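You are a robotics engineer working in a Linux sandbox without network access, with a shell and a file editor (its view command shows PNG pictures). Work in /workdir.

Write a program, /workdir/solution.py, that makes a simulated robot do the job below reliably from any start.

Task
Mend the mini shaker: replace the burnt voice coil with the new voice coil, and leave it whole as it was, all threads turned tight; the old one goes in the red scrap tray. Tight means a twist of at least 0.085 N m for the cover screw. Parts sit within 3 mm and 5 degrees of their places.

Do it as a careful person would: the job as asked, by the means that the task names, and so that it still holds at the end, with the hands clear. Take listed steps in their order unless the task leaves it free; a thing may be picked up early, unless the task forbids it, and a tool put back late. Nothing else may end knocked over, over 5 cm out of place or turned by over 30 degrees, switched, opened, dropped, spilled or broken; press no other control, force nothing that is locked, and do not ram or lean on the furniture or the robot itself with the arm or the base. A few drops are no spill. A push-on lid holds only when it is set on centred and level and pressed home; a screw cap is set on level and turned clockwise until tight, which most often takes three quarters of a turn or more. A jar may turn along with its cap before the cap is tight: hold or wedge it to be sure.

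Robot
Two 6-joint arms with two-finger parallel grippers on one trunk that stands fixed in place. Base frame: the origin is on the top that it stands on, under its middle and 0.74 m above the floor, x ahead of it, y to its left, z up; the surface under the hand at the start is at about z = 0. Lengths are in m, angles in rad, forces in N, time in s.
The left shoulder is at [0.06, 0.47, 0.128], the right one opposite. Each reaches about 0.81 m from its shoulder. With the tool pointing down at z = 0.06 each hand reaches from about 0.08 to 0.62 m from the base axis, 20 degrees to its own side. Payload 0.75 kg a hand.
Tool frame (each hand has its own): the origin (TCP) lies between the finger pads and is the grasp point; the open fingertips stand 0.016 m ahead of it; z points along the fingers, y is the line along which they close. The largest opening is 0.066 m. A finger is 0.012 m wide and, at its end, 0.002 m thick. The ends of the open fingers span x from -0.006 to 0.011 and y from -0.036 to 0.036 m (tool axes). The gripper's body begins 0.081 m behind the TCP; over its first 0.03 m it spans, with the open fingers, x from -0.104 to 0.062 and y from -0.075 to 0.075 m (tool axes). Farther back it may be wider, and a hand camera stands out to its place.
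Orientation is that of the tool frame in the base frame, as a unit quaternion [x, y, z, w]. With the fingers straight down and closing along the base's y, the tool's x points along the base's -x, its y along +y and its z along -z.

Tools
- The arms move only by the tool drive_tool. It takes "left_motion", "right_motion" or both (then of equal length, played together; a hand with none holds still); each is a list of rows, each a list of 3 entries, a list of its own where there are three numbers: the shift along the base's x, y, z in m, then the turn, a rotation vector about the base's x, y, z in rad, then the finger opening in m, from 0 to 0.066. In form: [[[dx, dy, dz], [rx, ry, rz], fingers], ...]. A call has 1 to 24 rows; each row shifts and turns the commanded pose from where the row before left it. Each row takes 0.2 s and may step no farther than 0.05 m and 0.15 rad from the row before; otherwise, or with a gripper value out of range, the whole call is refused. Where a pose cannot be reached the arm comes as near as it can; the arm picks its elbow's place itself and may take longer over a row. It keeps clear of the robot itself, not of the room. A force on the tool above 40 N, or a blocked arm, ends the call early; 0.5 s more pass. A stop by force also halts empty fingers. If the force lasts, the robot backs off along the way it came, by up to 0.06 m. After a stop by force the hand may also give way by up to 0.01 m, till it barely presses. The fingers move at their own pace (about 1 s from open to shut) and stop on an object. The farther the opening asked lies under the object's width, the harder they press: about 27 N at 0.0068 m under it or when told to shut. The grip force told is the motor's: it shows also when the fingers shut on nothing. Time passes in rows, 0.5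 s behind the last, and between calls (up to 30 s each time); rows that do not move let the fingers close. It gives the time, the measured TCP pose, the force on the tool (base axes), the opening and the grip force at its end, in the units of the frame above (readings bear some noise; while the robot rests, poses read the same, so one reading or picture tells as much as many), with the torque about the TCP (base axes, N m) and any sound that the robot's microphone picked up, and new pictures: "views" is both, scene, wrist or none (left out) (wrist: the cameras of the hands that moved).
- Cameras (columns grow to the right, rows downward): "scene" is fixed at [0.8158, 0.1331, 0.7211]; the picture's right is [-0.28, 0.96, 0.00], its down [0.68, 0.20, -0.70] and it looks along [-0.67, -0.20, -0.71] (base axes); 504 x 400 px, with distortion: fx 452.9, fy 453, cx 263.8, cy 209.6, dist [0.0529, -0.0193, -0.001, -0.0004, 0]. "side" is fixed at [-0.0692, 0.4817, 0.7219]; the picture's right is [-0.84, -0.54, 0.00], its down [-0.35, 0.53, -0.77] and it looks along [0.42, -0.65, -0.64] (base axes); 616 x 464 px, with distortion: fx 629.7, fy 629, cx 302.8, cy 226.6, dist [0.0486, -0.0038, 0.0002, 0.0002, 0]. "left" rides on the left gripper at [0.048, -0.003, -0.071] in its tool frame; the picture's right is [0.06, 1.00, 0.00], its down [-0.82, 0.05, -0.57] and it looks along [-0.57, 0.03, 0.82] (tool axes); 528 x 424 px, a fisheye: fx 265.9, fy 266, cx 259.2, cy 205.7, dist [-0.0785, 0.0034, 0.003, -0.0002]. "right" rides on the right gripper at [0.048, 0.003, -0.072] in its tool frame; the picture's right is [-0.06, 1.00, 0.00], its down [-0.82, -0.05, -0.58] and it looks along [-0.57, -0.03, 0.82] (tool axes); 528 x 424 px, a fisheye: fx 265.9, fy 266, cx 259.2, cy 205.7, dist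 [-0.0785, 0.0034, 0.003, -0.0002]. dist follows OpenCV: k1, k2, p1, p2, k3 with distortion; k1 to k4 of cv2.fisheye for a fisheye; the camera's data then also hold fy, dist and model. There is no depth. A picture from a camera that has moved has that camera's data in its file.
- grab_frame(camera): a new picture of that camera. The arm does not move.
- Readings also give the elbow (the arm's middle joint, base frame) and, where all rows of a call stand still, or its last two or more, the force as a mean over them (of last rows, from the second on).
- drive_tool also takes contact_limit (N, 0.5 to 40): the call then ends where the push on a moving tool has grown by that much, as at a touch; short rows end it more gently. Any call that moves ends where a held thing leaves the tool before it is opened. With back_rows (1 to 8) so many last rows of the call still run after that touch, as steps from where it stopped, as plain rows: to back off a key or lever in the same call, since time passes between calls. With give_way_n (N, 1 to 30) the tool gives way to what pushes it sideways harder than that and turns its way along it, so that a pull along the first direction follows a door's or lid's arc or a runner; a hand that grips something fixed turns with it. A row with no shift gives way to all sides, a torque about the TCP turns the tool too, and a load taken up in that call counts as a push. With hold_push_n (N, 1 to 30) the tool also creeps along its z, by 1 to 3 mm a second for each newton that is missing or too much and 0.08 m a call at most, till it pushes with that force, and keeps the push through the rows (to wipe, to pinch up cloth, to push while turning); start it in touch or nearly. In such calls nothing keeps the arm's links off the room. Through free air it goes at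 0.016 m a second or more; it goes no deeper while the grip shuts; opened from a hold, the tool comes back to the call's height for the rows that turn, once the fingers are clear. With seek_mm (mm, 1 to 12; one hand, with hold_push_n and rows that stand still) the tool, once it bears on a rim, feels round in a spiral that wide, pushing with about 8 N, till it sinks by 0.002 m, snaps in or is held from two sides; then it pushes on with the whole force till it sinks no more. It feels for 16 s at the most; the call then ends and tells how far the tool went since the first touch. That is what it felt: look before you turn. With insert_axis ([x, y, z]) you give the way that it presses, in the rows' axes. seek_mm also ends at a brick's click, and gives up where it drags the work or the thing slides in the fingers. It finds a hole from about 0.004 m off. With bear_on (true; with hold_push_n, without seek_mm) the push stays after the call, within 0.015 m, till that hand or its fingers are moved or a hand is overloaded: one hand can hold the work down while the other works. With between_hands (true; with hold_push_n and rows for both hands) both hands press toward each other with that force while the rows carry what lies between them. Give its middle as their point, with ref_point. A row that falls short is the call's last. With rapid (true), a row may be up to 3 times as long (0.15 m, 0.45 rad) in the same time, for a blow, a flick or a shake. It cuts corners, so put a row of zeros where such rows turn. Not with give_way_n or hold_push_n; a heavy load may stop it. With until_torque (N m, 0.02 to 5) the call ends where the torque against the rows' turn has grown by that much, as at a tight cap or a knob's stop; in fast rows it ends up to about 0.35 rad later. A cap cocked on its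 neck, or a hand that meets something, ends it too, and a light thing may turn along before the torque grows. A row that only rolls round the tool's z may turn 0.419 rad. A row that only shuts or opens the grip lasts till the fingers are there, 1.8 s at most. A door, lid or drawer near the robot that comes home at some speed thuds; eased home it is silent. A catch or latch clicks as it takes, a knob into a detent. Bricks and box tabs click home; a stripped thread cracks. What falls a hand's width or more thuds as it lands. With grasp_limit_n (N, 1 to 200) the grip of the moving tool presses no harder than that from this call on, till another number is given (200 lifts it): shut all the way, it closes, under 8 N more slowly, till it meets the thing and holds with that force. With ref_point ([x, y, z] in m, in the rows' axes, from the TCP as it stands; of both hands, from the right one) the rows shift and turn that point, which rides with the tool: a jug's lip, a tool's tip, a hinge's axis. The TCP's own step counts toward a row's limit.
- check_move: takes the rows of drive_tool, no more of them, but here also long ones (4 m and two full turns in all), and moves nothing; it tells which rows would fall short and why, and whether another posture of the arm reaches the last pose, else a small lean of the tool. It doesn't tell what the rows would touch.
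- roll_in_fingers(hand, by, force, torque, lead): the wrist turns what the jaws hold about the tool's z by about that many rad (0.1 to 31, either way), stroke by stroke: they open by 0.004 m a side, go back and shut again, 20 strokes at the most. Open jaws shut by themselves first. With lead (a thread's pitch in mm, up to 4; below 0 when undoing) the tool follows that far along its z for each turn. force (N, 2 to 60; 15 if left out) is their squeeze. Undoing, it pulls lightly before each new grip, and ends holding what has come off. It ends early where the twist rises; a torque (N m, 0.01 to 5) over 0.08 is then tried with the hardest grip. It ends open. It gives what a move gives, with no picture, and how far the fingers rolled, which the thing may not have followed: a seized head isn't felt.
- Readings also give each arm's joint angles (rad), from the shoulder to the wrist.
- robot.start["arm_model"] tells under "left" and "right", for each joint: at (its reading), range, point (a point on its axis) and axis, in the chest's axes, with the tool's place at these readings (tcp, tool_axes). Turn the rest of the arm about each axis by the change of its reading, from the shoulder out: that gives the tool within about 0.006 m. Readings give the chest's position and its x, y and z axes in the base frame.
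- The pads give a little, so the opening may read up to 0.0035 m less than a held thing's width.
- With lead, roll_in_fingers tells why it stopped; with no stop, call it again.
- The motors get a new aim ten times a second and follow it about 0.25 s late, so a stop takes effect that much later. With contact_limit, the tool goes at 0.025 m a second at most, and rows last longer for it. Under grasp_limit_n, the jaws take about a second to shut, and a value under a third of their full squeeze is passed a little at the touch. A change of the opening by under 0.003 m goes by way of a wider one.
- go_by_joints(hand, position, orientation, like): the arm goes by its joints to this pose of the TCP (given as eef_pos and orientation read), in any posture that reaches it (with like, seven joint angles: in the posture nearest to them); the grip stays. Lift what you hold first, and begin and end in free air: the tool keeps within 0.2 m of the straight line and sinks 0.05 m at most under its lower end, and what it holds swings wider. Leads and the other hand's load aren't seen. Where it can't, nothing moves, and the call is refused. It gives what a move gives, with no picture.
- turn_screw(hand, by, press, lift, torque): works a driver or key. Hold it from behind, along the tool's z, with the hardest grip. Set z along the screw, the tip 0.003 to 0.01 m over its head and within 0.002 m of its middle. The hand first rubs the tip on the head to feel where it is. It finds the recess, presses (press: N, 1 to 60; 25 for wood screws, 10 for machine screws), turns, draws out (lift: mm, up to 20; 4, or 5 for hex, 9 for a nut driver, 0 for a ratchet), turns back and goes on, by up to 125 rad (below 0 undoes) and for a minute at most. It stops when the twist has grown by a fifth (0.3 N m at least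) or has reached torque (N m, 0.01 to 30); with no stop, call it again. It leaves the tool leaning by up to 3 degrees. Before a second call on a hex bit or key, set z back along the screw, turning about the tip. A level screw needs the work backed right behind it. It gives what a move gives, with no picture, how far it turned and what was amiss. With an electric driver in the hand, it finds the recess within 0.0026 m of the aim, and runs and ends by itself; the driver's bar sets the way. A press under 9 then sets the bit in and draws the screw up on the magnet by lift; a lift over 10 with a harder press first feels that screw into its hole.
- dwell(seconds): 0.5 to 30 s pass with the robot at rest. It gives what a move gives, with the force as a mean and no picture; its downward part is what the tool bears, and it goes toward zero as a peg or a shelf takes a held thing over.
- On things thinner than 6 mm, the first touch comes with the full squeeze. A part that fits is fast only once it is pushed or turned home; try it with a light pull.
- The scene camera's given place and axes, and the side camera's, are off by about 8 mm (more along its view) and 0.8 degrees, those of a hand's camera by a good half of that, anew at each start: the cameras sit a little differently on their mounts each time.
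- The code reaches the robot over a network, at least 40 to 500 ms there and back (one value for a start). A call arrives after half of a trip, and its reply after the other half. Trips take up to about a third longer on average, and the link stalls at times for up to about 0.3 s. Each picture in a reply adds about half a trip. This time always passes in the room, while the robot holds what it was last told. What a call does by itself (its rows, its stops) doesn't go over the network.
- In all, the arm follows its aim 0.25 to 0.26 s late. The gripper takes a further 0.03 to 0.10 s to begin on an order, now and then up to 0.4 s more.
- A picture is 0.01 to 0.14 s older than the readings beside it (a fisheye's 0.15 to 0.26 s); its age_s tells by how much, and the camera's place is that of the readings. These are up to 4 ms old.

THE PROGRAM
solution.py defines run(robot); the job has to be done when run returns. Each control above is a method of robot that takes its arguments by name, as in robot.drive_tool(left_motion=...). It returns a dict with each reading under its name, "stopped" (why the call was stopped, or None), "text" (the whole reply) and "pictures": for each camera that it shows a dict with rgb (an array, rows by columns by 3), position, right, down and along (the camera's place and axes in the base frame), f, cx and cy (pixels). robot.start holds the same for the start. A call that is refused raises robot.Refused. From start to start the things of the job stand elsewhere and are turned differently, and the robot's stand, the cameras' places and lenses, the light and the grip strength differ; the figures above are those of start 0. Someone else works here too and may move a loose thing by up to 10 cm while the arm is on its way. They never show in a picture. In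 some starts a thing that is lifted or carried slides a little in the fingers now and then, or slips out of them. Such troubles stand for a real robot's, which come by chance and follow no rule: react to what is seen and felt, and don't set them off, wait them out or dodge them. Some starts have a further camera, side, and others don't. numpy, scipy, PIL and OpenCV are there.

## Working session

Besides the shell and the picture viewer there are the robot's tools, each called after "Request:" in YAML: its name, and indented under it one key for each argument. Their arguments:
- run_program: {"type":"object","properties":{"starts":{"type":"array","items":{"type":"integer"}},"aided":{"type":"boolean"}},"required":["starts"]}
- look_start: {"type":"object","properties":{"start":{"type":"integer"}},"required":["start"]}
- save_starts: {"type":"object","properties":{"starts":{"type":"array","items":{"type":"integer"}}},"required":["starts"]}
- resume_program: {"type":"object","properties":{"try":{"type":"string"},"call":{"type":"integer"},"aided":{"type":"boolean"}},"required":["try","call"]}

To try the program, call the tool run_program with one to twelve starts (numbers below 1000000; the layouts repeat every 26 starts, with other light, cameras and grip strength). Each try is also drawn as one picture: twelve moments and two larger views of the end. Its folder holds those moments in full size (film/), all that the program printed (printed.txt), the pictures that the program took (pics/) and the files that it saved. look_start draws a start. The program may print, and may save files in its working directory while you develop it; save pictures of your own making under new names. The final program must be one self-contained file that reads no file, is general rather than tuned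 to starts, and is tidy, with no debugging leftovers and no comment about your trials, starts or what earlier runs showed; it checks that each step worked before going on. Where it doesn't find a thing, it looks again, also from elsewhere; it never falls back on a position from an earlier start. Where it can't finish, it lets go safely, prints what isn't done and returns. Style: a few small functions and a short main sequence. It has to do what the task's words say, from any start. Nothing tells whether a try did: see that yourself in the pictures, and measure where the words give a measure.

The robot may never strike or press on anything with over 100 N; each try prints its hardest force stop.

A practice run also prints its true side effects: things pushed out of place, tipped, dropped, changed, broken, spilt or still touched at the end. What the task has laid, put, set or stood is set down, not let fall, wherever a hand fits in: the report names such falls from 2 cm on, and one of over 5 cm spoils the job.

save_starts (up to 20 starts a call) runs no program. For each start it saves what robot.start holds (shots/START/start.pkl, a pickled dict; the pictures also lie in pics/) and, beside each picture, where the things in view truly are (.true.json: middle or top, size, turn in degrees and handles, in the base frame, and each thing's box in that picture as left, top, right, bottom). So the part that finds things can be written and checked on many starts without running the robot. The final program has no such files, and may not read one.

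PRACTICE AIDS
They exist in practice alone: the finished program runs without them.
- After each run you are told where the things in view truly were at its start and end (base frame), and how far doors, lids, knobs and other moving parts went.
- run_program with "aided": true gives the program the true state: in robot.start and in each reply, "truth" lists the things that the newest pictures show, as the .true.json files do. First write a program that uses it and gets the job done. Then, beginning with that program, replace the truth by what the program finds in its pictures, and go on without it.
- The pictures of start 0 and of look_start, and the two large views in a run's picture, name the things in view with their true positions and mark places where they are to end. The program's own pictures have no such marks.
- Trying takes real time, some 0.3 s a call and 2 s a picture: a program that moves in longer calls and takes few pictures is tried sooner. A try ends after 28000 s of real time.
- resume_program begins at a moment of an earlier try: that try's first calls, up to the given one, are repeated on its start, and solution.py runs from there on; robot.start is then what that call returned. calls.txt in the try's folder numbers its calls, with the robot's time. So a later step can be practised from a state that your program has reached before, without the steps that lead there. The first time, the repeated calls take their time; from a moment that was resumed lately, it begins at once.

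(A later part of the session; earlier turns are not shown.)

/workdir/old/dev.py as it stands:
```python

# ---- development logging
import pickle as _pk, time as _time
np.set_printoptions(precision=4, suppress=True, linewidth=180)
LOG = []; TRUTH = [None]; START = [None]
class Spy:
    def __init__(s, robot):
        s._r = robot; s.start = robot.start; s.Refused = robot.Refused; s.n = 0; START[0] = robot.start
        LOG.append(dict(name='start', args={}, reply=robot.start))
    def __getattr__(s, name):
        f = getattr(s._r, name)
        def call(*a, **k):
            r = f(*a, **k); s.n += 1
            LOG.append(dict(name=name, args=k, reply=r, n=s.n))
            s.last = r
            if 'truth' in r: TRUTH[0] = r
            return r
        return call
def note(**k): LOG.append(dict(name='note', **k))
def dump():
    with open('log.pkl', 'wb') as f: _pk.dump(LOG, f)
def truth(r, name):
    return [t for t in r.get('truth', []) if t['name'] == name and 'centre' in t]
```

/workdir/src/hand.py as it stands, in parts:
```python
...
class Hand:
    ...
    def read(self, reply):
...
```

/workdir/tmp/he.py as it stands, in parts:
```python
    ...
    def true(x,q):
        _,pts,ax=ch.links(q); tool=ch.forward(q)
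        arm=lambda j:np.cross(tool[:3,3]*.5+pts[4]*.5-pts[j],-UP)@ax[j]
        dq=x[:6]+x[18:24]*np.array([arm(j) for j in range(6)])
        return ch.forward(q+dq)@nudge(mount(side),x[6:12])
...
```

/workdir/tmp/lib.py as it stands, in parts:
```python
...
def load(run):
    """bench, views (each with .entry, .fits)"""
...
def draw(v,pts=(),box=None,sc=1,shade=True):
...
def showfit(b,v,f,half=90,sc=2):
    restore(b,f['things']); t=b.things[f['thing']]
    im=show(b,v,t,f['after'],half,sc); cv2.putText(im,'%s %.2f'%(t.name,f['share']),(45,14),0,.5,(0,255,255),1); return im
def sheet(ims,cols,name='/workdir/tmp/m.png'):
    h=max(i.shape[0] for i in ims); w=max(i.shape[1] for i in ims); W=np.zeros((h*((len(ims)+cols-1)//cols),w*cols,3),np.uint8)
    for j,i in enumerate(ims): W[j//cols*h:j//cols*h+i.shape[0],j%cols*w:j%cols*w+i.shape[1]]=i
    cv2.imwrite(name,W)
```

```bash
cd /workdir; cat src/carry.py src/screws.py src/dev.py src/t2.py src/t6.py
```

```text
# ---------------------------------------------------------------- carrying

LIFT, HOVER = 0.052, 0.035  # straight up by these, any part is clear of its seat, and the fingers of any part
SWINGS = np.array([0.0, 0.5, -0.5, 1.0, -1.0, 1.6, -1.6, 2.2, -2.2, 2.8, -2.8])
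SPIRAL = [np.zeros(3)] * 2 + [rot(UP * 2.4 * k) @ [0.0005 * np.sqrt(k), 0, 0] for k in range(2, 10)]


def gripping(thing, frame, yaw, pitch):
    """The tool's pose in which the fingers have the thing, standing at frame."""
    return hanging(apply(frame, UP * thing.pinch), yaw, pitch) @ pose(-PAD)


def plan(bench, thing, goal, keep_yaw):
    """The hand, its yaw and pitch for taking the thing to goal, and by how much it turns on the way; or None."""
    def workable(frame, yaw):
        tool = gripping(thing, frame, yaw, pitch)
        return hand.reaches(raised(tool, LIFT)) and hand.reaches(tool, stretch=stretch) and bench.clear(tool, thing.opening, thing)

    for stretch, pitch in [(FIRM, pitch) for pitch in np.arange(5) / 10] + [(STRETCH, pitch) for pitch in np.arange(8) / 10]:
        for hand in sorted(bench.hands, key=lambda hand: max(hand.distance(goal[:3, 3]), hand.distance(thing.point()))):
            begin, end = hand.heading(thing.point()), hand.heading(goal[:3, 3])
            turns = [yaw_of(goal) - yaw_of(thing.at)] if keep_yaw else end - begin + SWINGS
            for yaw in begin + SWINGS:
                for turn in turns if workable(thing.at, yaw) else ():
                    if workable(goal, yaw + turn):
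                        return hand, yaw, pitch, turn
    return None


def check_hold(bench, hand):
    """Looks at how the held thing sits in the fingers. Gives that picture."""
    thing, view = bench.held(hand), hand.look()
    if hand.width < thing.width - 0.004 or not any(bench.track(view, thing, wider * SLID, hand.at[:3, :3]) for wider in (1, 3)):
        raise Trouble(f"the {thing.name} has slipped in the fingers")
    return view


def pick(bench, hand, thing, tool):
    """Takes the thing and lifts it clear; tool gives the hand's pose for wherever the thing is."""
    bench.go(hand, raised(tool(), HOVER), thing.opening)
    if not bench.track(hand.look(), thing.carrier or thing):
        raise Trouble(f"the {thing.name} has been moved")
    hand.move(raised(tool(), 0.004), 0.01)
    hand.settle(tool(), 0.001, 0.0012)
    if not -0.003 < hand.open_to(0.0) - thing.width < 0.005:
        raise Trouble(f"the fingers missed the {thing.name}")
    thing.set(thing.at, hand)
    thing.local[1, 3] -= apply(thing.local, UP * thing.pinch)[1]
    taken = hand.at
    hand.move(raised(taken, 0.02), 0.004, free=False, wiggle=False)
    hand.move(raised(taken, LIFT), 0.01)
    check_hold(bench, hand)


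def sink(bench, thing, place):
    """Lowers the held thing onto its place. Where it is held up, it is lifted and tried a little aside."""
    hand, base, gate = thing.carrier, place.carrier, thing.gate if place.carrier in (bench.shaker, bench.holder) else 0.004
    aim = lambda height, aside=np.zeros(3): pose(aside + UP * height) @ place.at @ inv(thing.local)

    def look(spread):
        view = check_hold(bench, hand)
        if base and not bench.track(view, base, spread):
            raise Trouble(f"the {base.name} has been moved")

    bench.go(hand, aim(LIFT))
    look(FRESH)
    for aside in SPIRAL:
        hand.move(aim(gate + 0.007, aside), 0.01)
        look(CLOSE)
        hand.move(aim(gate + 0.003, aside), 0.01)
        hand.settle(aim(gate + 0.003, aside), 0.0005, 0.002)
        hand.lower(aim(0, aside))
        hand.relax()
        look(CLOSE)
        miss = gap(thing.at, place.at)
        if miss[2] < (0.0025 if gate > 0.004 else 0.008):
            return
        gate = min(gate, miss[2] + 0.001)
    raise Trouble(f"the {thing.name} won't go into its place")


def release(bench, hand):
    """Lets go of what is held and draws the hand back."""
    thing = bench.held(hand)
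    thing.set(thing.at)
    hand.relax(thing.opening)
    hand.move(raised(hand.at, HOVER), 0.01)


def put(bench, thing, place):
    hand = thing.carrier
    sink(bench, thing, place)
    release(bench, hand)
    if not sits(bench, hand.look(), thing, place):
        raise Trouble(f"the {thing.name} doesn't sit right")


def sits(bench, view, thing, place):
    """Whether the picture shows the thing in its place; if so, it rides on that from now on."""
    if not (bench.track(view, thing) and (place.carrier is None or bench.track(view, place.carrier))):
        return False
    miss = gap(thing.at @ pose(UP * thing.middle), place.at @ pose(UP * thing.middle))
    if place.carrier is bench.shaker:
        if np.linalg.norm(miss[:3]) > 0.003 or thing.tilt > 0.06 or (thing.period and abs(miss[5]) > 0.06):
            return False
        thing.local, thing.carrier = place.local, place.carrier
    return np.linalg.norm(miss[:3]) < 0.02


def free_spots(bench, thing, hands):
    """Poses for the thing on bare mat, with room around them and within reach of all these hands; the nearest first."""
    away = lambda point: np.linalg.norm(GROUND[..., :2] - point[:2], axis=-1)
    room = ndimage.distance_transform_edt(bench.bare) * 0.005
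    for other in bench.around(thing):
        room = np.minimum(room, away(other.point()) - other.radius - 0.02)
    cost = away(thing.point()) + 4 * np.maximum(thing.radius + 0.035 - room, 0)
    for hand in hands:
        cost += 3 * np.maximum(np.abs(away(hand.chain.shoulder) - 0.39) - 0.13, 0)
    cost[(room < thing.radius + 0.005) | (np.abs(GROUND[..., 0] - 0.28) > 0.14)] = np.inf
    while np.isfinite(cost).any():
        point = GROUND.reshape(-1, 3)[cost.argmin()]
        cost[away(point) < 0.04] = np.inf
        yield pose(point - UP * thing.foot)


def transfer(bench, thing, place, keep_yaw=False):
    """Takes the thing to its place with one hand. Gives False if neither hand can."""
    way = plan(bench, thing, place.at, keep_yaw)
    if way is None:
        return False
    hand, yaw, pitch, turn = way
    place = Placed(place.local @ upright((0, 0, 0), yaw_of(thing.at) + turn - yaw_of(place.at)), place.carrier)
    for wanted in filter(None, (place.carrier, thing.carrier or thing)):
        bench.find(wanted, hand)
    pick(bench, hand, thing, lambda: gripping(thing, thing.at, yaw, pitch))
    put(bench, thing, place)
    return True


def park(bench, thing, hands=None):
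    """Sets the thing aside on the mat."""
    if not any(transfer(bench, thing, Placed(spot)) for spot in free_spots(bench, thing, hands or bench.nearest(thing)[:1])):
        raise Trouble(f"there is no room for the {thing.name}")


def bring(bench, thing, base, height=0.0):
    """Puts the thing into its seat in the shaker, or into the tray; by way of the mat, if it has to change hands."""
    place = Placed(pose(UP * height), base)
    if not transfer(bench, thing, place, bool(thing.period)):
        park(bench, thing, bench.hands)
        if not transfer(bench, thing, place, bool(thing.period)):
            raise Trouble(f"the {base.name} is out of reach")


# ---------------------------------------------------------------- the screws

STROKE, STROKES, LEAD, LOOSE, ASTRIDE = 5.4, 16, 0.001, 0.005, 0.018
ALONG = np.array([0.0003, 0.0003, 0.003, 0.001, 0.001, 0.001])  # how far off a screw's pose may be
SWEEP, TIGHT = 0.8, 0.2


def rise(screw):
    return screw.local[2, 3]


def astride(hand, screw, yaw):
    """The tool's pose with the fingertips beside the screw's head."""
    tips = screw.point(0.0777 - rise(screw) / 2)
    return hand.leaning(hanging(tips, yaw) @ pose([-0.0004, 0, -0.016]), tips, FIRM)


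def approach(bench, screw):
    hand = bench.nearest(screw)[0]
    bench.find(bench.shaker, hand)
    bench.go(hand, astride(hand, screw, hand.heading(screw.point())) @ pose(-0.015 * UP), ASTRIDE)
    hand.relax()
    return hand


def face(hand, swing):
    """Rolls the open fingers till they are turned by swing from the arm's heading."""
    angle = wrap(yaw_of(hand.at) - hand.heading(hand.at[:3, 3])) - swing
    if abs(angle) > 0.01 and hand.roll(angle, until_torque=0.25):
        raise Trouble("the fingers caught on the shaker")


def gauge(bench, hand, screw):
    """How far the screw stands out, as seen from over the middle of the shaker."""
    outward = np.arctan2(*(screw.point() - bench.shaker.point())[1::-1])
    face(hand, np.clip(wrap(outward - hand.heading(screw.point())), -STROKE / 2, STROKE / 2))
    view = hand.look()
    if not bench.track(view, bench.shaker, np.array([1, 1, 0.2, 0.2, 0.2, 1]) * FRESH):
        raise Trouble("the shaker has been moved")
    fits = [bench.fit(view, screw, raised(screw.at, height - rise(screw)), ALONG) for height in (0.001, 0.003, 0.005)]
    frame, share = max(fits, key=lambda fit: fit[1])
    if share < FOUND:
        raise Trouble("a cover screw isn't in its hole")
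    screw.local[2, 3] = (inv(bench.cover.at) @ frame)[2, 3]
    return rise(screw)


def stroke(hand, screw, angle):
    """Turns the screw with the fingertips. Gives whether they had it throughout."""
    face(hand, angle / 2)
    hand.settle(astride(hand, screw, hand.heading(screw.point()) + angle / 2), 0.0008, 0.0012 + max(rise(screw), 0) / 3)
    if 0.006 < hand.open_to(0.0) < 0.011:
        hand.roll(angle)
    held = 0.006 < hand.width < 0.011
    hand.open_to(ASTRIDE)
    return held


def undo(bench, screw):
    hand, spare = approach(bench, screw), 3
    for _ in range(STROKES):
        loose = gauge(bench, hand, screw) > LOOSE
        spare -= stroke(hand, screw, -STROKE) and loose
        if not spare:
            return
    raise Trouble("a cover screw won't come undone")


def run_in(bench, screw):
    hand, before = approach(bench, screw), np.inf
    for _ in range(STROKES):
        height = gauge(bench, hand, screw)
        if height < 0.0002 or before - 0.00015 < height < 0.0008:
            return
        before = height if stroke(hand, screw, min(STROKE, 2 * np.pi * height / LEAD + 1)) else np.inf
    raise Trouble("a cover screw won't go in")


def over_head(hand, hold, screw, height, swing):
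    """The tool's pose, with the key at hold in it, that has the key upright and its tip that high over the screw."""
    head = screw.point(HEAD_TOP)
    tool = pose(head + UP * (height - KEY_TIP)) @ inv(hold)
    return turned(tool, head, UP * (hand.heading(head) + swing - yaw_of(tool)))


def take_key(bench):
    """Takes the key, pitched so that its tip is in the camera's view and both screws are within reach."""
    key = bench.key
    bench.find(key)
    hand = bench.nearest(key)[0]
    yaw = lambda: hand.heading(key.point()) + wrap(yaw_of(key.at) - hand.heading(key.point()), np.pi)
    for stretch, pitch in [(stretch, pitch) for stretch in (FIRM, STRETCH) for pitch in np.arange(0.45, 0.8, 0.05)]:
        hold = inv(gripping(key, key.at, yaw(), pitch)) @ key.at
        if hand.reaches(*(over_head(hand, hold, screw, 0.004, SWEEP) for screw in bench.screws), stretch=stretch):
            bench.holder.set(key.at)
            return pick(bench, hand, key, lambda: gripping(key, key.at, yaw(), pitch))
    raise Trouble("the screws are out of the key's reach")


def tighten(bench, screw):
    """Sets the key lightly on the head and swings it clockwise, till it has dropped in and the twist is there."""
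    key, hand = bench.key, bench.key.carrier
    aim = lambda height, swing, aside=np.zeros(3): pose(aside) @ over_head(hand, key.local, screw, height, swing)
    tip = lambda: key.point(KEY_TIP)[2] - screw.point(HEAD_TOP)[2]
    bench.go(hand, aim(0.02, SWEEP))
    for aside in SPIRAL:
        for height, spread in ((0.012, FRESH), (0.004, CLOSE)):
            hand.move(aim(height, SWEEP, aside), 0.01)
            if not bench.track(check_hold(bench, hand), bench.shaker, spread):
                raise Trouble("the shaker has been moved")
        hand.settle(aim(0.002, SWEEP, aside), 0.0005, 0.0015)
        for swing in np.linspace(SWEEP, -SWEEP, 21):
            hand.move(aim(tip() - 0.0015, swing, aside), free=False, wiggle=False)
            if hand.twist > TIGHT:
                break
        done = hand.twist > TIGHT and tip() < -0.002
        hand.move(aim(tip(), swing + 0.08), free=False, wiggle=False)
        hand.move(aim(0.012, swing + 0.08), 0.004, free=False)
        if done:
            return
    raise Trouble("the key won't take hold in a cover screw")


# ---- development logging
import pickle as _pk, time as _time, traceback as _tb
np.set_printoptions(precision=2, suppress=True, linewidth=180)
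LOG = []; DEV = {}
def say(*a):
    r = DEV.get('spy')
    with open('say.txt', 'a') as f: print('[%d %.0f]' % (r.n, r.t) if r else '', *a, file=f)
def mm(g): return np.r_[g[:3]*1e3, np.degrees(g[3:])].round(1)
class Spy:
    def __init__(s, robot):
        s._r = robot; s.start = robot.start; s.Refused = robot.Refused; s.n = 0; s.t = 0; s.truth = robot.start.get('truth', []); DEV['spy'] = s
    def __getattr__(s, name):
        f = getattr(s._r, name)
        def call(*a, **k):
            s.n += 1; r = f(*a, **k); s.t = r.get('time', s.t)
            LOG.append(dict(name=name, args=k, n=s.n, reply={x: y for x, y in r.items() if x != 'pictures'}))
            if r.get('truth'): s.truth = r['truth']
            if r.get('stopped'): say('STOPPED', r['stopped'])
            snd = [l for l in r.get('text', '').split('\n') if 'sound' in l.lower() or 'heard' in l.lower()]
            if snd: say('SOUND', snd)
            return r
        return call
def truth(name): return [(np.round(np.array(t['centre'])*1e3).tolist(), t['yaw'], t['tilt']) for t in DEV['spy'].truth if t['name'] == name and 'centre' in t]
def _snap(b): return [(t.at if isinstance(t.carrier, Hand) else t.local, b.things.index(t.carrier) if isinstance(t.carrier, Thing) else None) for t in b.things]
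_look = Hand.look
def _looked(self, *a, **k):
    v = _look(self, *a, **k); v.n = DEV['spy'].n + DEV.get('base', 0)
    LOG.append(dict(name='look', n=v.n, side=self.side, at=self.at, mount=self.mount, width=self.width, things=_snap(DEV['bench']))); v.entry = LOG[-1]; return v
Hand.look = _looked
_drive = Hand.drive
def _driven(self, steps, grip=None, **k):
    import sys; f = sys._getframe(1); who = []
    while f and len(who) < 4: who.append(f.f_code.co_name); f = f.f_back
    r = _drive(self, steps, grip, **k)
    LOG[-1].update(side=self.side, at=self.at, slack=self.slack, sag=self.sag.copy(), q=self.q.copy(), who=[w for w in who if w != 'send'], things=_snap(DEV['bench']), N=DEV['spy'].n + DEV.get('base', 0)); return r
Hand.drive = _driven
_fit = Bench.fit
def _fitted(self, view, thing, frame, spread, *a, **k):
    f, share = _fit(self, view, thing, frame, spread, *a, **k); m = pose(UP * thing.middle)
    LOG.append(dict(name='fit', n=view.n, thing=self.things.index(thing), axes=a, before=frame, after=f, share=share, spread=spread, view=view.frame, things=_snap(self)))
    say('  fit', thing.name, '%.2f' % share, 'at', (apply(f, UP*thing.middle)*1e3).round(1), 'yaw %.0f tilt %.1f' % (np.degrees(yaw_of(f)), np.degrees(np.arccos(min(1, f[2,2])))), 'moved', mm(gap(f @ m, frame @ m)))
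    return f, share
Bench.fit = _fitted
_init = Bench.__init__
def _inited(self, robot): DEV['bench'] = self; _init(self, robot)
Bench.__init__ = _inited
def keep(tag):
    b = DEV['bench']; robots = [h.robot for h in b.hands]; replies = [h.reply for h in b.hands]
    for h in b.hands: h.robot = None; h.reply = {x: y for x, y in h.reply.items() if x != 'pictures'}
    objs = b.hands + b.things
    enc = lambda v: ('ref', objs.index(v)) if any(v is o for o in objs) else v
    st = dict(objs=[{k: enc(v) for k, v in o.__dict__.items() if k not in ('robot', 'chain', 'solids', 'fallen', 'skin', 'colour', 'stances')} for o in objs],
              bench={k: enc(v) for k, v in b.__dict__.items() if k in ('busy', 'bare')}, start={k: v for k, v in DEV['start'].items() if k != 'truth'}, n=DEV['spy'].n + DEV.get('base', 0))
    _pk.dump(st, open(f'state_{tag}.pkl', 'wb')); say('KEPT', tag, st['n'])
    for h, r, p in zip(b.hands, robots, replies): h.robot, h.reply = r, p
def back(robot, path):
    st = _pk.load(open(path, 'rb')); robot.start = DEV['start'] = st['start']; b = Bench(robot); objs = b.hands + b.things; DEV['base'] = st['n']
    dec = lambda v: objs[v[1]] if isinstance(v, tuple) and len(v) == 2 and isinstance(v[0], str) and v[0] == 'ref' else v
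    for o, d in zip(objs, st['objs']): o.__dict__.update({k: dec(v) for k, v in d.items() if k not in ('foot', 'top', 'radius', 'pinch', 'middle', 'gate', 'opening') and not (k == 'width' and isinstance(o, Thing))})
    b.__dict__.update({k: dec(v) for k, v in st['bench'].items()})
    return b
def dev(main):
    def run(robot):
        DEV['start'] = robot.start; t0 = _time.process_time()
        try: main(Spy(robot))
        except Exception: say(_tb.format_exc()); print(_tb.format_exc()[-600:])
        finally:
            say('END cpu %.0f' % (_time.process_time() - t0)); _pk.dump(LOG, open('log.pkl', 'wb'))
    return run
def _wrap(name):
    f = globals().get(name)
    if f is None: return
    def g(*a, **k):
        r = f(*a, **k); say(name, *[x.name for x in a if isinstance(x, Thing)], '->', r if name != 'plan' or r is None else (r[0].side, np.round(r[1:], 2))); return r
    globals()[name] = g
for _n in ('plan', 'gauge', 'sits', 'pick', 'sink', 'tighten'): _wrap(_n)
_lower = Hand.lower
def _lowered(self, target, *a, **k):
    r = _lower(self, target, *a, **k); say('lowered, miss', mm(gap(self.at, target))); return r
Hand.lower = _lowered
@dev
def run(robot):
    b = Bench(robot); b.wake(); b.survey(); keep('surveyed')
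    for s in b.screws: undo(b, s)
    b.go(b.busy, raised(b.busy.at, .03)); keep('undone')
    park(b, b.cover); park(b, b.ring); keep('open')
    bring(b, b.old_coil, b.tray, .004 - .043); keep('empty')
    bring(b, b.new_coil, b.shaker); keep('coil')
    bring(b, b.ring, b.shaker); keep('ring')
    bring(b, b.cover, b.shaker); keep('closed')
    for s in b.screws: run_in(b, s)
    b.go(b.busy, raised(b.busy.at, .03)); keep('in')
PRESS = .0015
def tighten(bench, screw):
    key, hand = bench.key, bench.key.carrier
    aim = lambda swing, offset: pose(offset) @ over_head(hand, key.local, screw, 0.0, swing)
    miss = lambda: key.point(KEY_TIP) - screw.point(HEAD_TOP)
    def look(spread):
        if not bench.track(check_hold(bench, hand), bench.shaker, spread):
            raise Trouble("the shaker has been moved")
    bench.go(hand, aim(-SWEEP, 0.02 * UP)); look(FRESH)
    for aside in SPIRAL[:3]:
        for swing in np.linspace(-SWEEP, SWEEP, 11):
            hand.move(aim(swing, 0.006 * UP))
        look(CLOSE)
        say('TRUE', truth('cover screw'), truth('t-handle hex key'))
        hand.settle(aim(SWEEP, aside + 0.002 * UP), 0.0005, 0.001)
        say('SETTLED', (miss() * 1e3).round(1), 'tw %.2f' % hand.twist)
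        offset = aside - PRESS * UP
        for swing in np.linspace(SWEEP, -SWEEP, 21):
            hand.move(aim(swing, offset), free=False)
            say('  y %.0f' % np.degrees(yaw_of(hand.at)), (miss() * 1e3).round(1), 'off', (offset * 1e3).round(1), 'tw %.2f' % hand.twist, (hand.slack * 1e3).round().astype(int), 'w %.1f' % (hand.width * 1e3))
            offset[:2] -= 0.5 * (miss() - aside)[:2]
            offset[2] = np.clip(miss()[2] - 0.001, -0.0045, offset[2])
            if hand.twist > TIGHT or np.hypot(*miss()[:2]) > 0.004:
                break
        done = hand.twist > TIGHT and miss()[2] < -0.0015
        check_hold(bench, hand); say('END', done, (miss() * 1e3).round(1), truth('cover screw'), truth('t-handle hex key'))
        hand.move(aim(swing + 0.1, miss()[2] * UP), free=False)
        hand.move(aim(swing + 0.1, 0.008 * UP), 0.004, free=False)
        if done:
            return
@dev
def run(robot):
    b = back(robot, '/workdir/runs/033_start4/state_key.pkl')
    globals().update(TIGHT=.9); tighten(b, b.screws[0]); tighten(b, b.screws[0])
```

```bash
cd /workdir; ls runs | tail -20; cat tmp/lastfits.py; cat tmp/lib.py; ls runs/035_start4 runs/035_start4/pics | head -40; cat src/t7.py src/t5.py
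```

```text
026_start11
026_start2
026_start21
026_start3
027_start21
028_start11
028_start21
029_start0
029_start11
029_start21
030_start0
030_start11
030_start21
030_start4
031_start11
032_start11
033_start4
034_start4
035_start4
036_start4
exec(open('/workdir/tmp/lib.py').read())
# lastfits.py n runs...: the best fit of each thing in the last n looks
n=int(sys.argv[1]); ims=[]
for run in sys.argv[2:]:
    b,V=load(run)
    for v in V[-n:]:
        if not v.fits: continue
        I=[f['thing'] for f in v.fits]; i=I[-1] if 'first' not in os.environ else I[0]
        f=max((f for f in v.fits if f['thing']==i),key=lambda f:f['share']); ims.append(showfit(b,v,f,90,2))
sheet(ims,min(n,4) if n>1 else 4)
import pickle,sys,glob,json,os
from PIL import Image
for f in ('kin','vis','models','hand','bench'): exec(open(f'/workdir/src/{f}.py').read())
np.set_printoptions(precision=2, suppress=True, linewidth=200)
def mm(g): return np.r_[g[:3]*1e3, np.degrees(g[3:])].round(1)
class _R: start=pickle.load(open('/workdir/shots/0/start.pkl','rb'))
def load(run):
    """bench, views (each with .entry, .fits)"""
    run=run if run.startswith('/') else '/workdir/runs/'+run
    L=pickle.load(open(run+'/log.pkl','rb')); b=Bench(_R); V=[]
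    files=sorted((f for f in glob.glob(run+'/pics/*.json') if not os.path.basename(f).startswith('000') and 'true' not in f), key=lambda f:int(os.path.basename(f).split('_')[0]))
    looks=[e for e in L if e['name']=='look']; files=files[-len(looks):]
    for e,f in zip(looks,files):
        d=json.load(open(f)); d['rgb']=np.array(Image.open(f[:-4]+'png').convert('RGB')); v=View(d); v.entry=e; v.n=e['n']; v.file=f
        v.fits=[x for x in L if x['name']=='fit' and x['n']==e['n']]
        h=b.right if e['side']=='right' else b.left; h.mount=e['mount']; h.width=e['width']; h.mask(v)
        v.frame=v.fits[0]['view'] if v.fits else e['at']@e['mount']; V.append(v)
    return b,V
def restore(b,things):
    for t,(f,c) in zip(b.things,things): t.local=f; t.carrier=None if c is None else b.things[c]
def draw(v,pts=(),box=None,sc=1,shade=True):
    rgb=v.rgb.copy()
    if shade: rgb[v.hidden]=rgb[v.hidden]*.7+[0,0,.3]
    im=cv2.resize((rgb[:,:,::-1].clip(0,1)*255).astype(np.uint8),None,fx=sc,fy=sc,interpolation=cv2.INTER_CUBIC if sc>1 else cv2.INTER_AREA)
    for p,c in pts:
        for q in p: cv2.circle(im,tuple(np.round((q+.5)*sc-.5).astype(int)),1 if sc>1.5 else 0,c,-1)
    if box is not None:
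        im=cv2.copyMakeBorder(im,1500,1500,1500,1500,cv2.BORDER_CONSTANT); b=(np.array(box)*sc+1500).astype(int); im=im[b[1]:b[3],b[0]:b[2]].copy()
    cv2.putText(im,str(v.n),(3,14),0,.5,(0,255,255),1)
    return im
def show(b,v,t,frame,half=90,sc=2):
    t.set(frame,t.carrier); cam=inv(v.frame); w=[t]+[b.cover]*(b.cover.carrier is t); m=sum((p.fallen if frame[2,2]<.5 else p.solids for p in w),[]); others=[(o.solids,cam@o.at) for o in b.things if o.at is not None and o not in w]
    P,px,N,ch=outline(v,m,cam@frame,others); off,st=find_edges(v,px,N,ch,2); c=np.round(v.project(apply(frame,UP*t.middle))).clip(0,528)
    ok=(st>.25)&(abs(off)<.8)
    return draw(v,[(px[ok],(0,255,0)),(px[~ok],(0,0,255))],None if half is None else np.r_[c-half,c+half],sc)
def showfit(b,v,f,half=90,sc=2):
    restore(b,f['things']); t=b.things[f['thing']]
    im=show(b,v,t,f['after'],half,sc); cv2.putText(im,'%s %.2f'%(t.name,f['share']),(45,14),0,.5,(0,255,255),1); return im
def sheet(ims,cols,name='/workdir/tmp/m.png'):
    h=max(i.shape[0] for i in ims); w=max(i.shape[1] for i in ims); W=np.zeros((h*((len(ims)+cols-1)//cols),w*cols,3),np.uint8)
    for j,i in enumerate(ims): W[j//cols*h:j//cols*h+i.shape[0],j%cols*w:j%cols*w+i.shape[1]]=i
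    cv2.imwrite(name,W)
runs/035_start4:
calls.txt
film
film.png
log.pkl
pics
printed.txt
say.txt
solution.py

runs/035_start4/pics:
086_right.json
086_right.png
091_right.json
091_right.png
106_right.json
106_right.png
135_right.json
135_right.png
151_right.json
151_right.png
171_right.json
171_right.png
177_right.json
177_right.png
191_right.json
191_right.png
219_right.json
219_right.png
234_right.json
234_right.png
248_right.json
248_right.png
@dev
def run(robot):
    b = back(robot, '/workdir/runs/033_start4/state_key.pkl'); key = b.key; hand = key.carrier; screw = b.screws[0]
    aim = lambda height, swing, aside=np.zeros(3): pose(aside) @ over_head(hand, key.local, screw, height, swing)
    rel = lambda: ((key.point(KEY_TIP) - screw.point(HEAD_TOP)) * 1e3 - [0, 0, 20]).round(1)
    b.go(hand, aim(0.02, SWEEP))
    for wiggle, free in ((0, 0), (1, 0), (1, 1), (1, 0), (0, 1)):
        hand.move(aim(.02, SWEEP)); hand.settle(aim(.02, SWEEP)); R = []; S = []
        say('wiggle', wiggle, 'free', free, 'play', hand.play * 1e3, 'sag', hand.sag * 1e3)
        for swing in np.linspace(SWEEP, -SWEEP, 17)[1:]:
            hand.move(aim(.02, swing), free=free, wiggle=wiggle); R.append(rel()); S.append((hand.slack + hand.sag) * 1e3)
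        for r in np.array(R).T: say('  ', r)
        for r in np.array(S).T[1:]: say('     ', r.round().astype(int))
def sink(bench, thing, place):
    hand, base, gate = thing.carrier, place.carrier, thing.gate
    aim = lambda height, aside=np.zeros(3): pose(aside + UP * height) @ place.at @ inv(thing.local)
    def look(spread):
        view = check_hold(bench, hand)
        if base and not bench.track(view, base, spread):
            raise Trouble(f"the {base.name} has been moved")
    bench.go(hand, aim(LIFT)); look(FRESH)
    hand.move(aim(gate + 0.007), 0.01); look(CLOSE)
    hand.move(aim(gate + 0.003), 0.01)
    hand.settle(aim(gate + 0.003, np.array([.0015, .001, 0])), 0.0005, 0.002)
    for k in range(4):
        say('BEFORE', mm(gap(thing.at, place.at)))
        hand.drive([np.zeros(6)] * 2, hold_push_n=4, seek_mm=3, insert_axis=[0, 0, -1])
        say('TEXT', [l for l in hand.reply['text'].split('\n') if not l.startswith(('left_', 'right_', 'chest'))], hand.reply[hand.side + '_contact_force'])
        say('AFTER', mm(gap(thing.at, place.at)))
        hand.command = hand.chain.forward(hand.q + hand.sag)
        look(CLOSE)
        say('SEEN', mm(gap(thing.at, place.at)))
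        if gap(thing.at, place.at)[2] < .0025: break
    hand.relax(); say('relaxed slack', hand.slack * 1e3, mm(gap(thing.at, place.at)))
@dev
def run(robot):
    b = back(robot, '/workdir/runs/030_start11/state_empty.pkl')
    bring(b, b.new_coil, b.shaker)
    bring(b, b.ring, b.shaker)
    bring(b, b.cover, b.shaker)
```

```bash
cd /workdir; ls runs/033_start4/pics runs/034_start4/pics; grep -n "holder" runs/03[345]_start4/say.txt | head; cat shots/4/pics/*right.true.json | python3 -c "
import json,sys
for t in json.load(sys.stdin): print(t)" | head -20
```

```text
runs/033_start4/pics:
067_left.json
067_left.png
071_right.json
071_right.png
073_right.json
073_right.png
083_right.json
083_right.png
089_right.json
089_right.png
091_right.json
091_right.png
121_right.json
121_right.png
127_right.json
127_right.png
129_right.json
129_right.png
156_right.json
156_right.png
162_right.json
162_right.png
164_right.json
164_right.png
192_right.json
192_right.png
201_right.json
201_right.png
203_right.json
203_right.png
229_right.json
229_right.png
235_right.json
235_right.png
237_right.json
237_right.png
263_right.json
263_right.png
268_right.json
268_right.png
271_right.json
271_right.png
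298_right.json
298_right.png
305_right.json
305_right.png

runs/034_start4/pics:
085_right.json
085_right.png
runs/033_start4/say.txt:181:[214 380]   fit key's holder 0.46 at [ 371.  -413.9   20.7] yaw 15 tilt 0.3 moved [-1.   0.9 -0.6  0.5  0.2  0. ]
runs/033_start4/say.txt:187:    put(b, b.key, Placed(np.eye(4), b.holder))
runs/033_start4/say.txt:199:<run_path>.Trouble: the key's holder has been moved
time_s
things
```

```bash
cd /workdir; cat > tmp/a.py <<'E'
exec(open('/workdir/tmp/lib.py').read())
b,V=load('033_start4')
ims=[]
for v in V[:3]+V[-1:]:
    ims.append(draw(v,sc=1))
v=V[-1]
for f in v.fits: ims.append(showfit(b,v,f,66,4))
sheet(ims,3)
E
python3 tmp/a.py; python3 -c "
import json
for t in json.load(open('/workdir/shots/4/pics/000_scene.true.json'))['things']: print(t)"
```

```text
{'name': 'mini shaker body', 'centre': [0.286, -0.109, 0.038], 'size': [0.12, 0.12, 0.076], 'yaw': -123.0, 'tilt': 0, 'foot_top_z': [0.0, 0.076], 'box': [181, 223, 269, 297]}
{'name': 'new voice coil', 'centre': [0.375, -0.261, 0.031], 'size': [0.03, 0.03, 0.061], 'yaw': -23.0, 'tilt': 0, 'foot_top_z': [0.0, 0.061], 'box': [124, 263, 143, 292]}
{'name': 'flexure ring', 'centre': [0.286, -0.109, 0.072], 'size': [0.055, 0.055, 0.02], 'yaw': -123.0, 'tilt': 0, 'foot_top_z': [0.062, 0.082]}
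{'name': 'shaker cover', 'centre': [0.286, -0.109, 0.079], 'size': [0.106, 0.095, 0.024], 'yaw': -123.0, 'tilt': 0, 'foot_top_z': [0.067, 0.091], 'box': [202, 221, 244, 255]}
{'name': 'cover screw', 'centre': [0.31, -0.072, 0.07], 'size': [0.01, 0.01, 0.021], 'yaw': -123.0, 'tilt': 0, 'foot_top_z': [0.06, 0.081], 'box': [237, 244, 242, 251]}
{'name': 'cover screw', 'centre': [0.262, -0.146, 0.07], 'size': [0.01, 0.01, 0.021], 'yaw': -123.0, 'tilt': 0, 'foot_top_z': [0.06, 0.081], 'box': [204, 220, 210, 226]}
{'name': 'burnt voice coil', 'centre': [0.286, -0.109, 0.074], 'size': [0.03, 0.03, 0.061], 'yaw': -123.0, 'tilt': 0, 'foot_top_z': [0.043, 0.104], 'box': [218, 223, 226, 235]}
{'name': 'red scrap tray', 'top': [0.365, 0.165, 0.004], 'size': [0.126, 0.096], 'yaw': -121.0}
{'name': 'red scrap tray', 'centre': [0.365, 0.165, 0.015], 'size': [0.14, 0.11, 0.03], 'yaw': -121.0, 'tilt': 0, 'foot_top_z': [0.0, 0.03], 'box': [317, 271, 420, 365]}
{'name': 't-handle hex key', 'centre': [0.376, -0.424, 0.059], 'size': [0.072, 0.016, 0.102], 'yaw': 14.0, 'tilt': 0, 'foot_top_z': [0.008, 0.11], 'box': [23, 220, 48, 261]}
{'name': 'spares board', 'centre': [0.347, -0.39, 0.02], 'size': [0.16, 0.14, 0.04], 'yaw': -76.0, 'tilt': 0, 'foot_top_z': [0.0, 0.04], 'box': [21, 233, 124, 295]}
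{'name': 'shaker leaflet', 'centre': [0.587, -0.033, 0.133], 'size': [0.42, 0.193, 0.265], 'yaw': -82.0, 'tilt': 0, 'foot_top_z': [0.0, 0.265], 'box': [-3, 355, 409, 422]}
{'name': 'orange t-shirt', 'centre': [0.621, -0.427, 0.03], 'corners': [[0.692, -0.531, 0.002], [0.713, -0.378, 0.001], [0.522, -0.35, 0.018], [0.532, -0.449, 0.074]], 'top_z': 0.1, 'own_corners': [[0.589, -0.438, 0.009], [0.614, -0.445, 0.001], [0.679, -0.513, 0.001], [0.594, -0.327, 0.002]], 'lies_open': 0.22, 'neck': [0.664, -0.41, 0.002], 'box': [-7, 332, 47, 422]}
{'name': 'red shop towel', 'centre': [0.62, 0.306, 0.023], 'corners': [[0.677, 0.224, 0.001], [0.67, 0.355, 0.008], [0.576, 0.405, 0.001], [0.561, 0.255, 0.015]], 'top_z': 0.07, 'own_corners': [[0.692, 0.294, 0.011], [0.677, 0.224, 0.001], [0.648, 0.249, 0.02], [0.576, 0.405, 0.001]], 'lies_open': 0.21}
{'name': 'blue shop towel', 'centre': [0.35, 0.438, 0.016], 'corners': [[0.426, 0.376, 0.006], [0.412, 0.504, 0.001], [0.229, 0.484, 0.001], [0.235, 0.4, 0.016]], 'top_z': 0.059, 'own_corners': [[0.361, 0.476, 0.001], [0.429, 0.432, 0.019], [0.403, 0.453, 0.019], [0.229, 0.484, 0.001]], 'lies_open': 0.29, 'box': [483, 277, 534, 384]}
{'name': 'red lead', 'centre': [0.462, -0.571, 0.003], 'corners': [[0.24, -0.572, 0.007], [0.684, -0.572, 0.007], [0.684, -0.572, 0.007], [0.24, -0.572, 0.007]], 'top_z': 0.007, 'box': [-5, 210, 19, 244]}
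```

View /workdir/tmp/m.png

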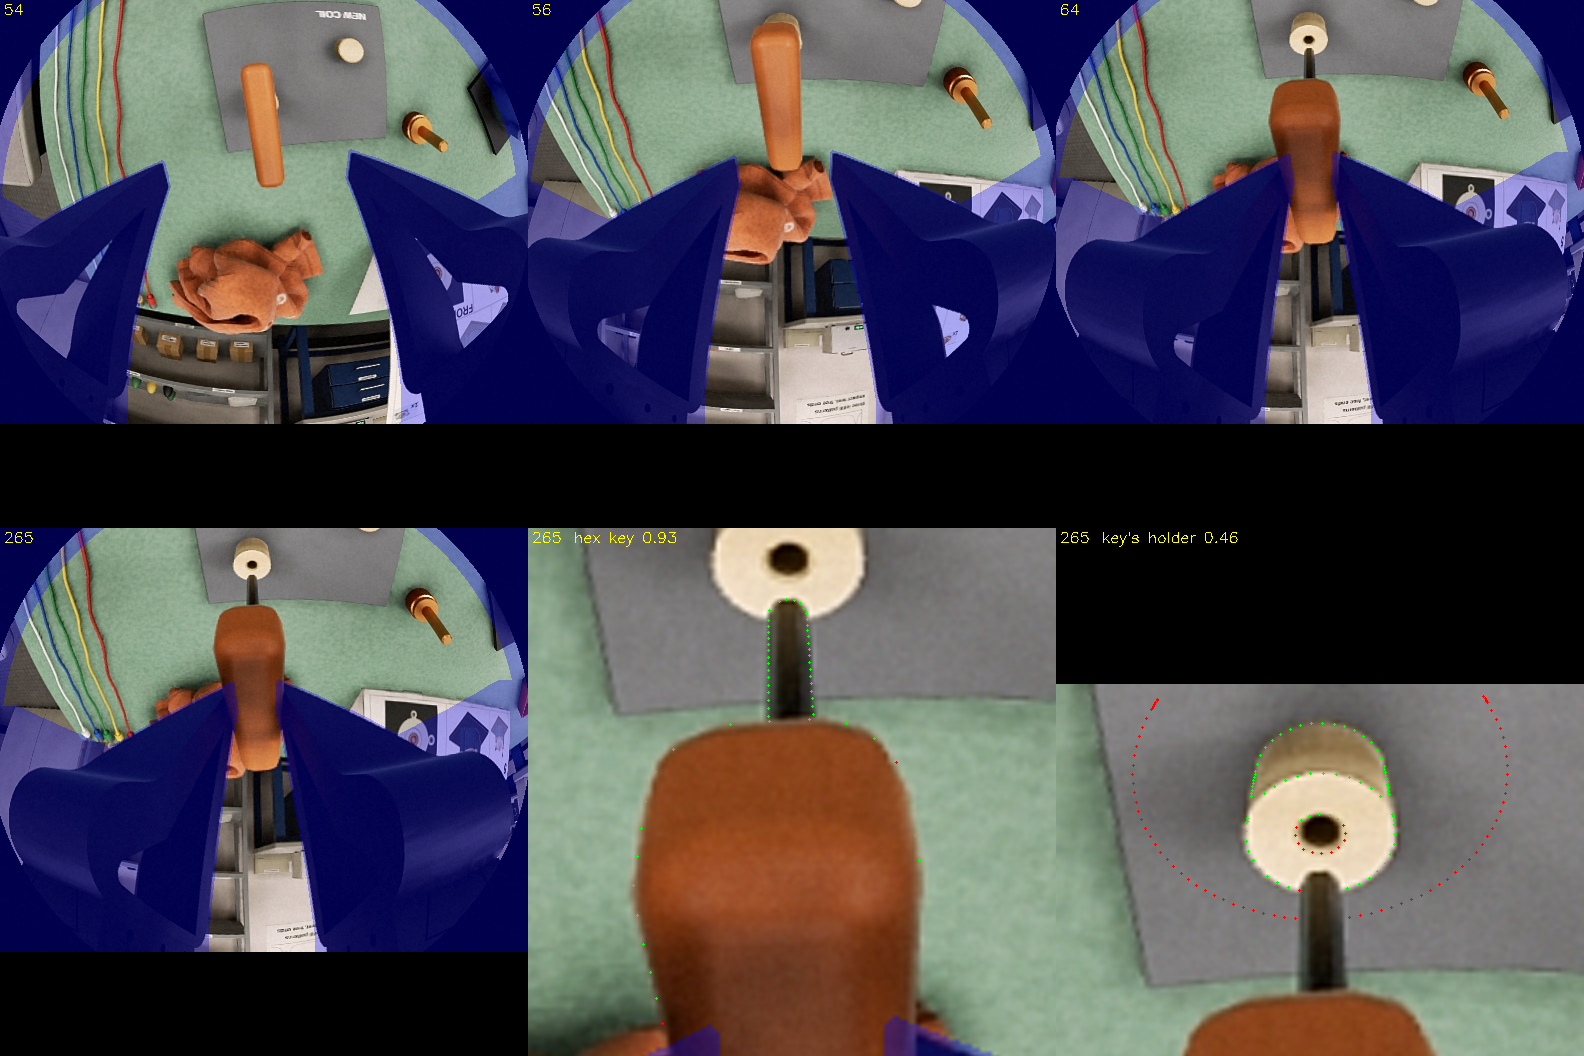

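```bash
cd /workdir; for r in 030_start11 030_start4; do echo == $r; grep -n -A200 "KEPT empty" runs/$r/say.txt | grep -E "lowered|sits|sink|KEPT|plan" | cut -c1-140 | head -50;  grep -B3 -E "sits (new|flex|cover)" runs/$r/say.txt | cut -c1-150 | tail -14; done
```

```text
== 030_start11
187:[301 486] KEPT empty 301
188-[301 486] plan new coil -> ('right', array([ 2.3 ,  0.4 , -0.58]))
198-[332 537] lowered, miss [ 0.6  1.  14.   0.3 -0.3  0.2]
203-[345 552] lowered, miss [ 1.1  0.2 18.   0.1 -0.2  0.1]
208-[354 561] lowered, miss [ 0.6  0.7 13.9  0.3 -0.1  0.3]
213-[364 572] lowered, miss [ 1.4  0.6 17.5  0.4 -0.5 -0. ]
218-[376 584] lowered, miss [ 1.4  0.8 11.  -0.  -0.5  0.2]
223-[391 602] lowered, miss [-0.6 -0.8 13.6 -0.2 -0.   0.1]
228-[412 625] lowered, miss [ 0.9 -0.1 -0.1  0.2 -0.2 -0.6]
231-[414 626] sink new coil -> None
234-[417 630] sits new coil -> True
235-[417 630] KEPT coil 417
236-[417 630] plan flexure ring -> ('left', array([-1.31,  0.  ,  0.35]))
246-[451 678] lowered, miss [ 0.5 -0.4 33.7 -0.2 -0.4 -0.1]
251-[470 698] lowered, miss [ 0.4 -1.2 15.  -0.2 -0.1 -0.6]
256-[488 717] lowered, miss [ 0.2 -0.3 -0.5 -0.2  0.  -0.2]
259-[490 718] sink flexure ring -> None
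262-[493 722] sits flexure ring -> True
263-[493 722] KEPT ring 493
264-[493 722] plan cover -> ('left', array([-1.19,  0.  ,  0.24]))
274-[523 762] lowered, miss [ 0.1 -0.2 14.6 -0.2  0.2 -0.5]
279-[532 772] lowered, miss [-0.4 -0.3 17.8 -0.  -0.1 -0.4]
284-[542 782] lowered, miss [ 0.2 -0.6 18.   0.  -0.  -0.1]
289-[552 793] lowered, miss [-0.1  1.4 14.4  0.2  0.2 -0.1]
294-[570 813] lowered, miss [ 0.8  0.2  7.   0.1 -0.  -0. ]
299-[579 822] lowered, miss [-0.4  0.2  7.4  0.   0.1 -0. ]
304-[590 834] lowered, miss [ 0.3 -1.   2.5 -0.3 -0.2 -0.3]
307-[592 834] sink cover -> None
310-[595 838] sits cover -> True
311-[595 838] KEPT closed 595
[414 626] sink new coil -> None
[417 630]   fit new coil 0.88 at [320.8  79.7  72.6] yaw -33 tilt 0.3 moved [ 0.5 -0.4 -0.9  2.1  0.5  0.1]
[417 630]   fit shaker 0.75 at [320.8  79.3  37.9] yaw 87 tilt 0.2 moved [ 0.6 -0.3 -0.1 -0.1 -0.  -0. ]
[417 630] sits new coil -> True
--
[490 718] sink flexure ring -> None
[493 722]   fit flexure ring 0.82 at [322.3  78.   72.3] yaw 87 tilt 1.5 moved [ 0.3  0.2  0.4 -0.9 -0.1 -0.1]
[493 722]   fit shaker 0.88 at [321.8  79.   38.3] yaw 87 tilt 0.1 moved [ 0.3  0.   0.1 -0.  -0.  -0. ]
[493 722] sits flexure ring -> True
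--
[592 834] sink cover -> None
[595 838]   fit cover 0.92 at [321.6  79.4  79.4] yaw 87 tilt 0.1 moved [ 0.   0.4 -2.4  0.3  0.1  0.1]
[595 838]   fit shaker 0.99 at [321.5  79.6  38.6] yaw 87 tilt 0.1 moved [-0.3  0.7  0.  -0.2 -0.2 -0. ]
[595 838] sits cover -> True
== 030_start4
205:[311 480] KEPT empty 311
206-[311 480] plan new coil -> ('right', array([0.62, 0.  , 0.42]))
216-[345 524] lowered, miss [ 0.2 -0.7  6.2  0.1 -0.1 -0. ]
221-[358 537] lowered, miss [ 0.4  0.1 -0.3  0.2 -0.1  0. ]
224-[360 537] sink new coil -> None
227-[363 541] sits new coil -> True
228-[363 541] KEPT coil 363
229-[363 541] plan flexure ring -> ('right', array([ 1.17,  0.  , -0.13]))
239-[386 569] lowered, miss [ 0.3  0.4 41.6  0.3 -0.1  0.4]
244-[396 578] lowered, miss [ 0.3  0.7 41.   0.   0.1  0.2]
249-[411 593] lowered, miss [ 0.9  0.9 27.2  0.1 -0.1  0. ]
254-[430 612] lowered, miss [ 1.2  0.3 13.5  0.3  0.  -0.3]
259-[447 628] lowered, miss [ 1.   1.1 -0.5  0.2 -0.   0.7]
262-[449 629] sink flexure ring -> None
265-[452 632] sits flexure ring -> True
266-[452 632] KEPT ring 452
267-[452 632] plan cover -> ('right', array([ 1.38,  0.  , -0.34]))
277-[485 671] lowered, miss [-1.5 -0.7  8.6 -0.1  0.3  0.8]
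282-[502 688] lowered, miss [ 0.3 -0.5 -0.3 -0.1 -0.1 -0.2]
285-[504 689] sink cover -> None
288-[507 692] sits cover -> True
289-[507 692] KEPT closed 507
392-    r = f(*a, **k); say(name, *[x.name for x in a if isinstance(x, Thing)], '->', r if name != 'plan' or r is None else (r[0].side, np.r
[360 537] sink new coil -> None
[363 541]   fit new coil 0.97 at [ 273.2 -100.5   72. ] yaw 24 tilt 0.2 moved [-0.2  0.1 -0.5  0.3 -0.1  0. ]
[363 541]   fit shaker 0.81 at [ 272.9 -101.2   37.8] yaw 58 tilt 0.1 moved [-0.3  0.1 -0.1 -0.1  0.   0.1]
[363 541] sits new coil -> True
--
[449 629] sink flexure ring -> None
[452 632]   fit flexure ring 0.91 at [ 272.6 -100.4   71.5] yaw 59 tilt 0.9 moved [-0.7 -0.3  0.  -1.  -0.3  0.4]
[452 632]   fit shaker 0.81 at [ 272.8 -101.6   37.9] yaw 58 tilt 0.0 moved [-0.8 -0.5 -0.1  0.   0.   0.1]
[452 632] sits flexure ring -> True
--
[504 689] sink cover -> None
[507 692]   fit cover 0.97 at [ 273.3 -101.2   79.1] yaw 58 tilt 0.1 moved [ 0.  -0.1  0.1  0.   0.1  0. ]
[507 692]   fit shaker 0.99 at [ 273.4 -101.2   38.4] yaw 58 tilt 0.2 moved [ 0.1 -0.1  0.  -0.   0.  -0.1]
[507 692] sits cover -> True
```

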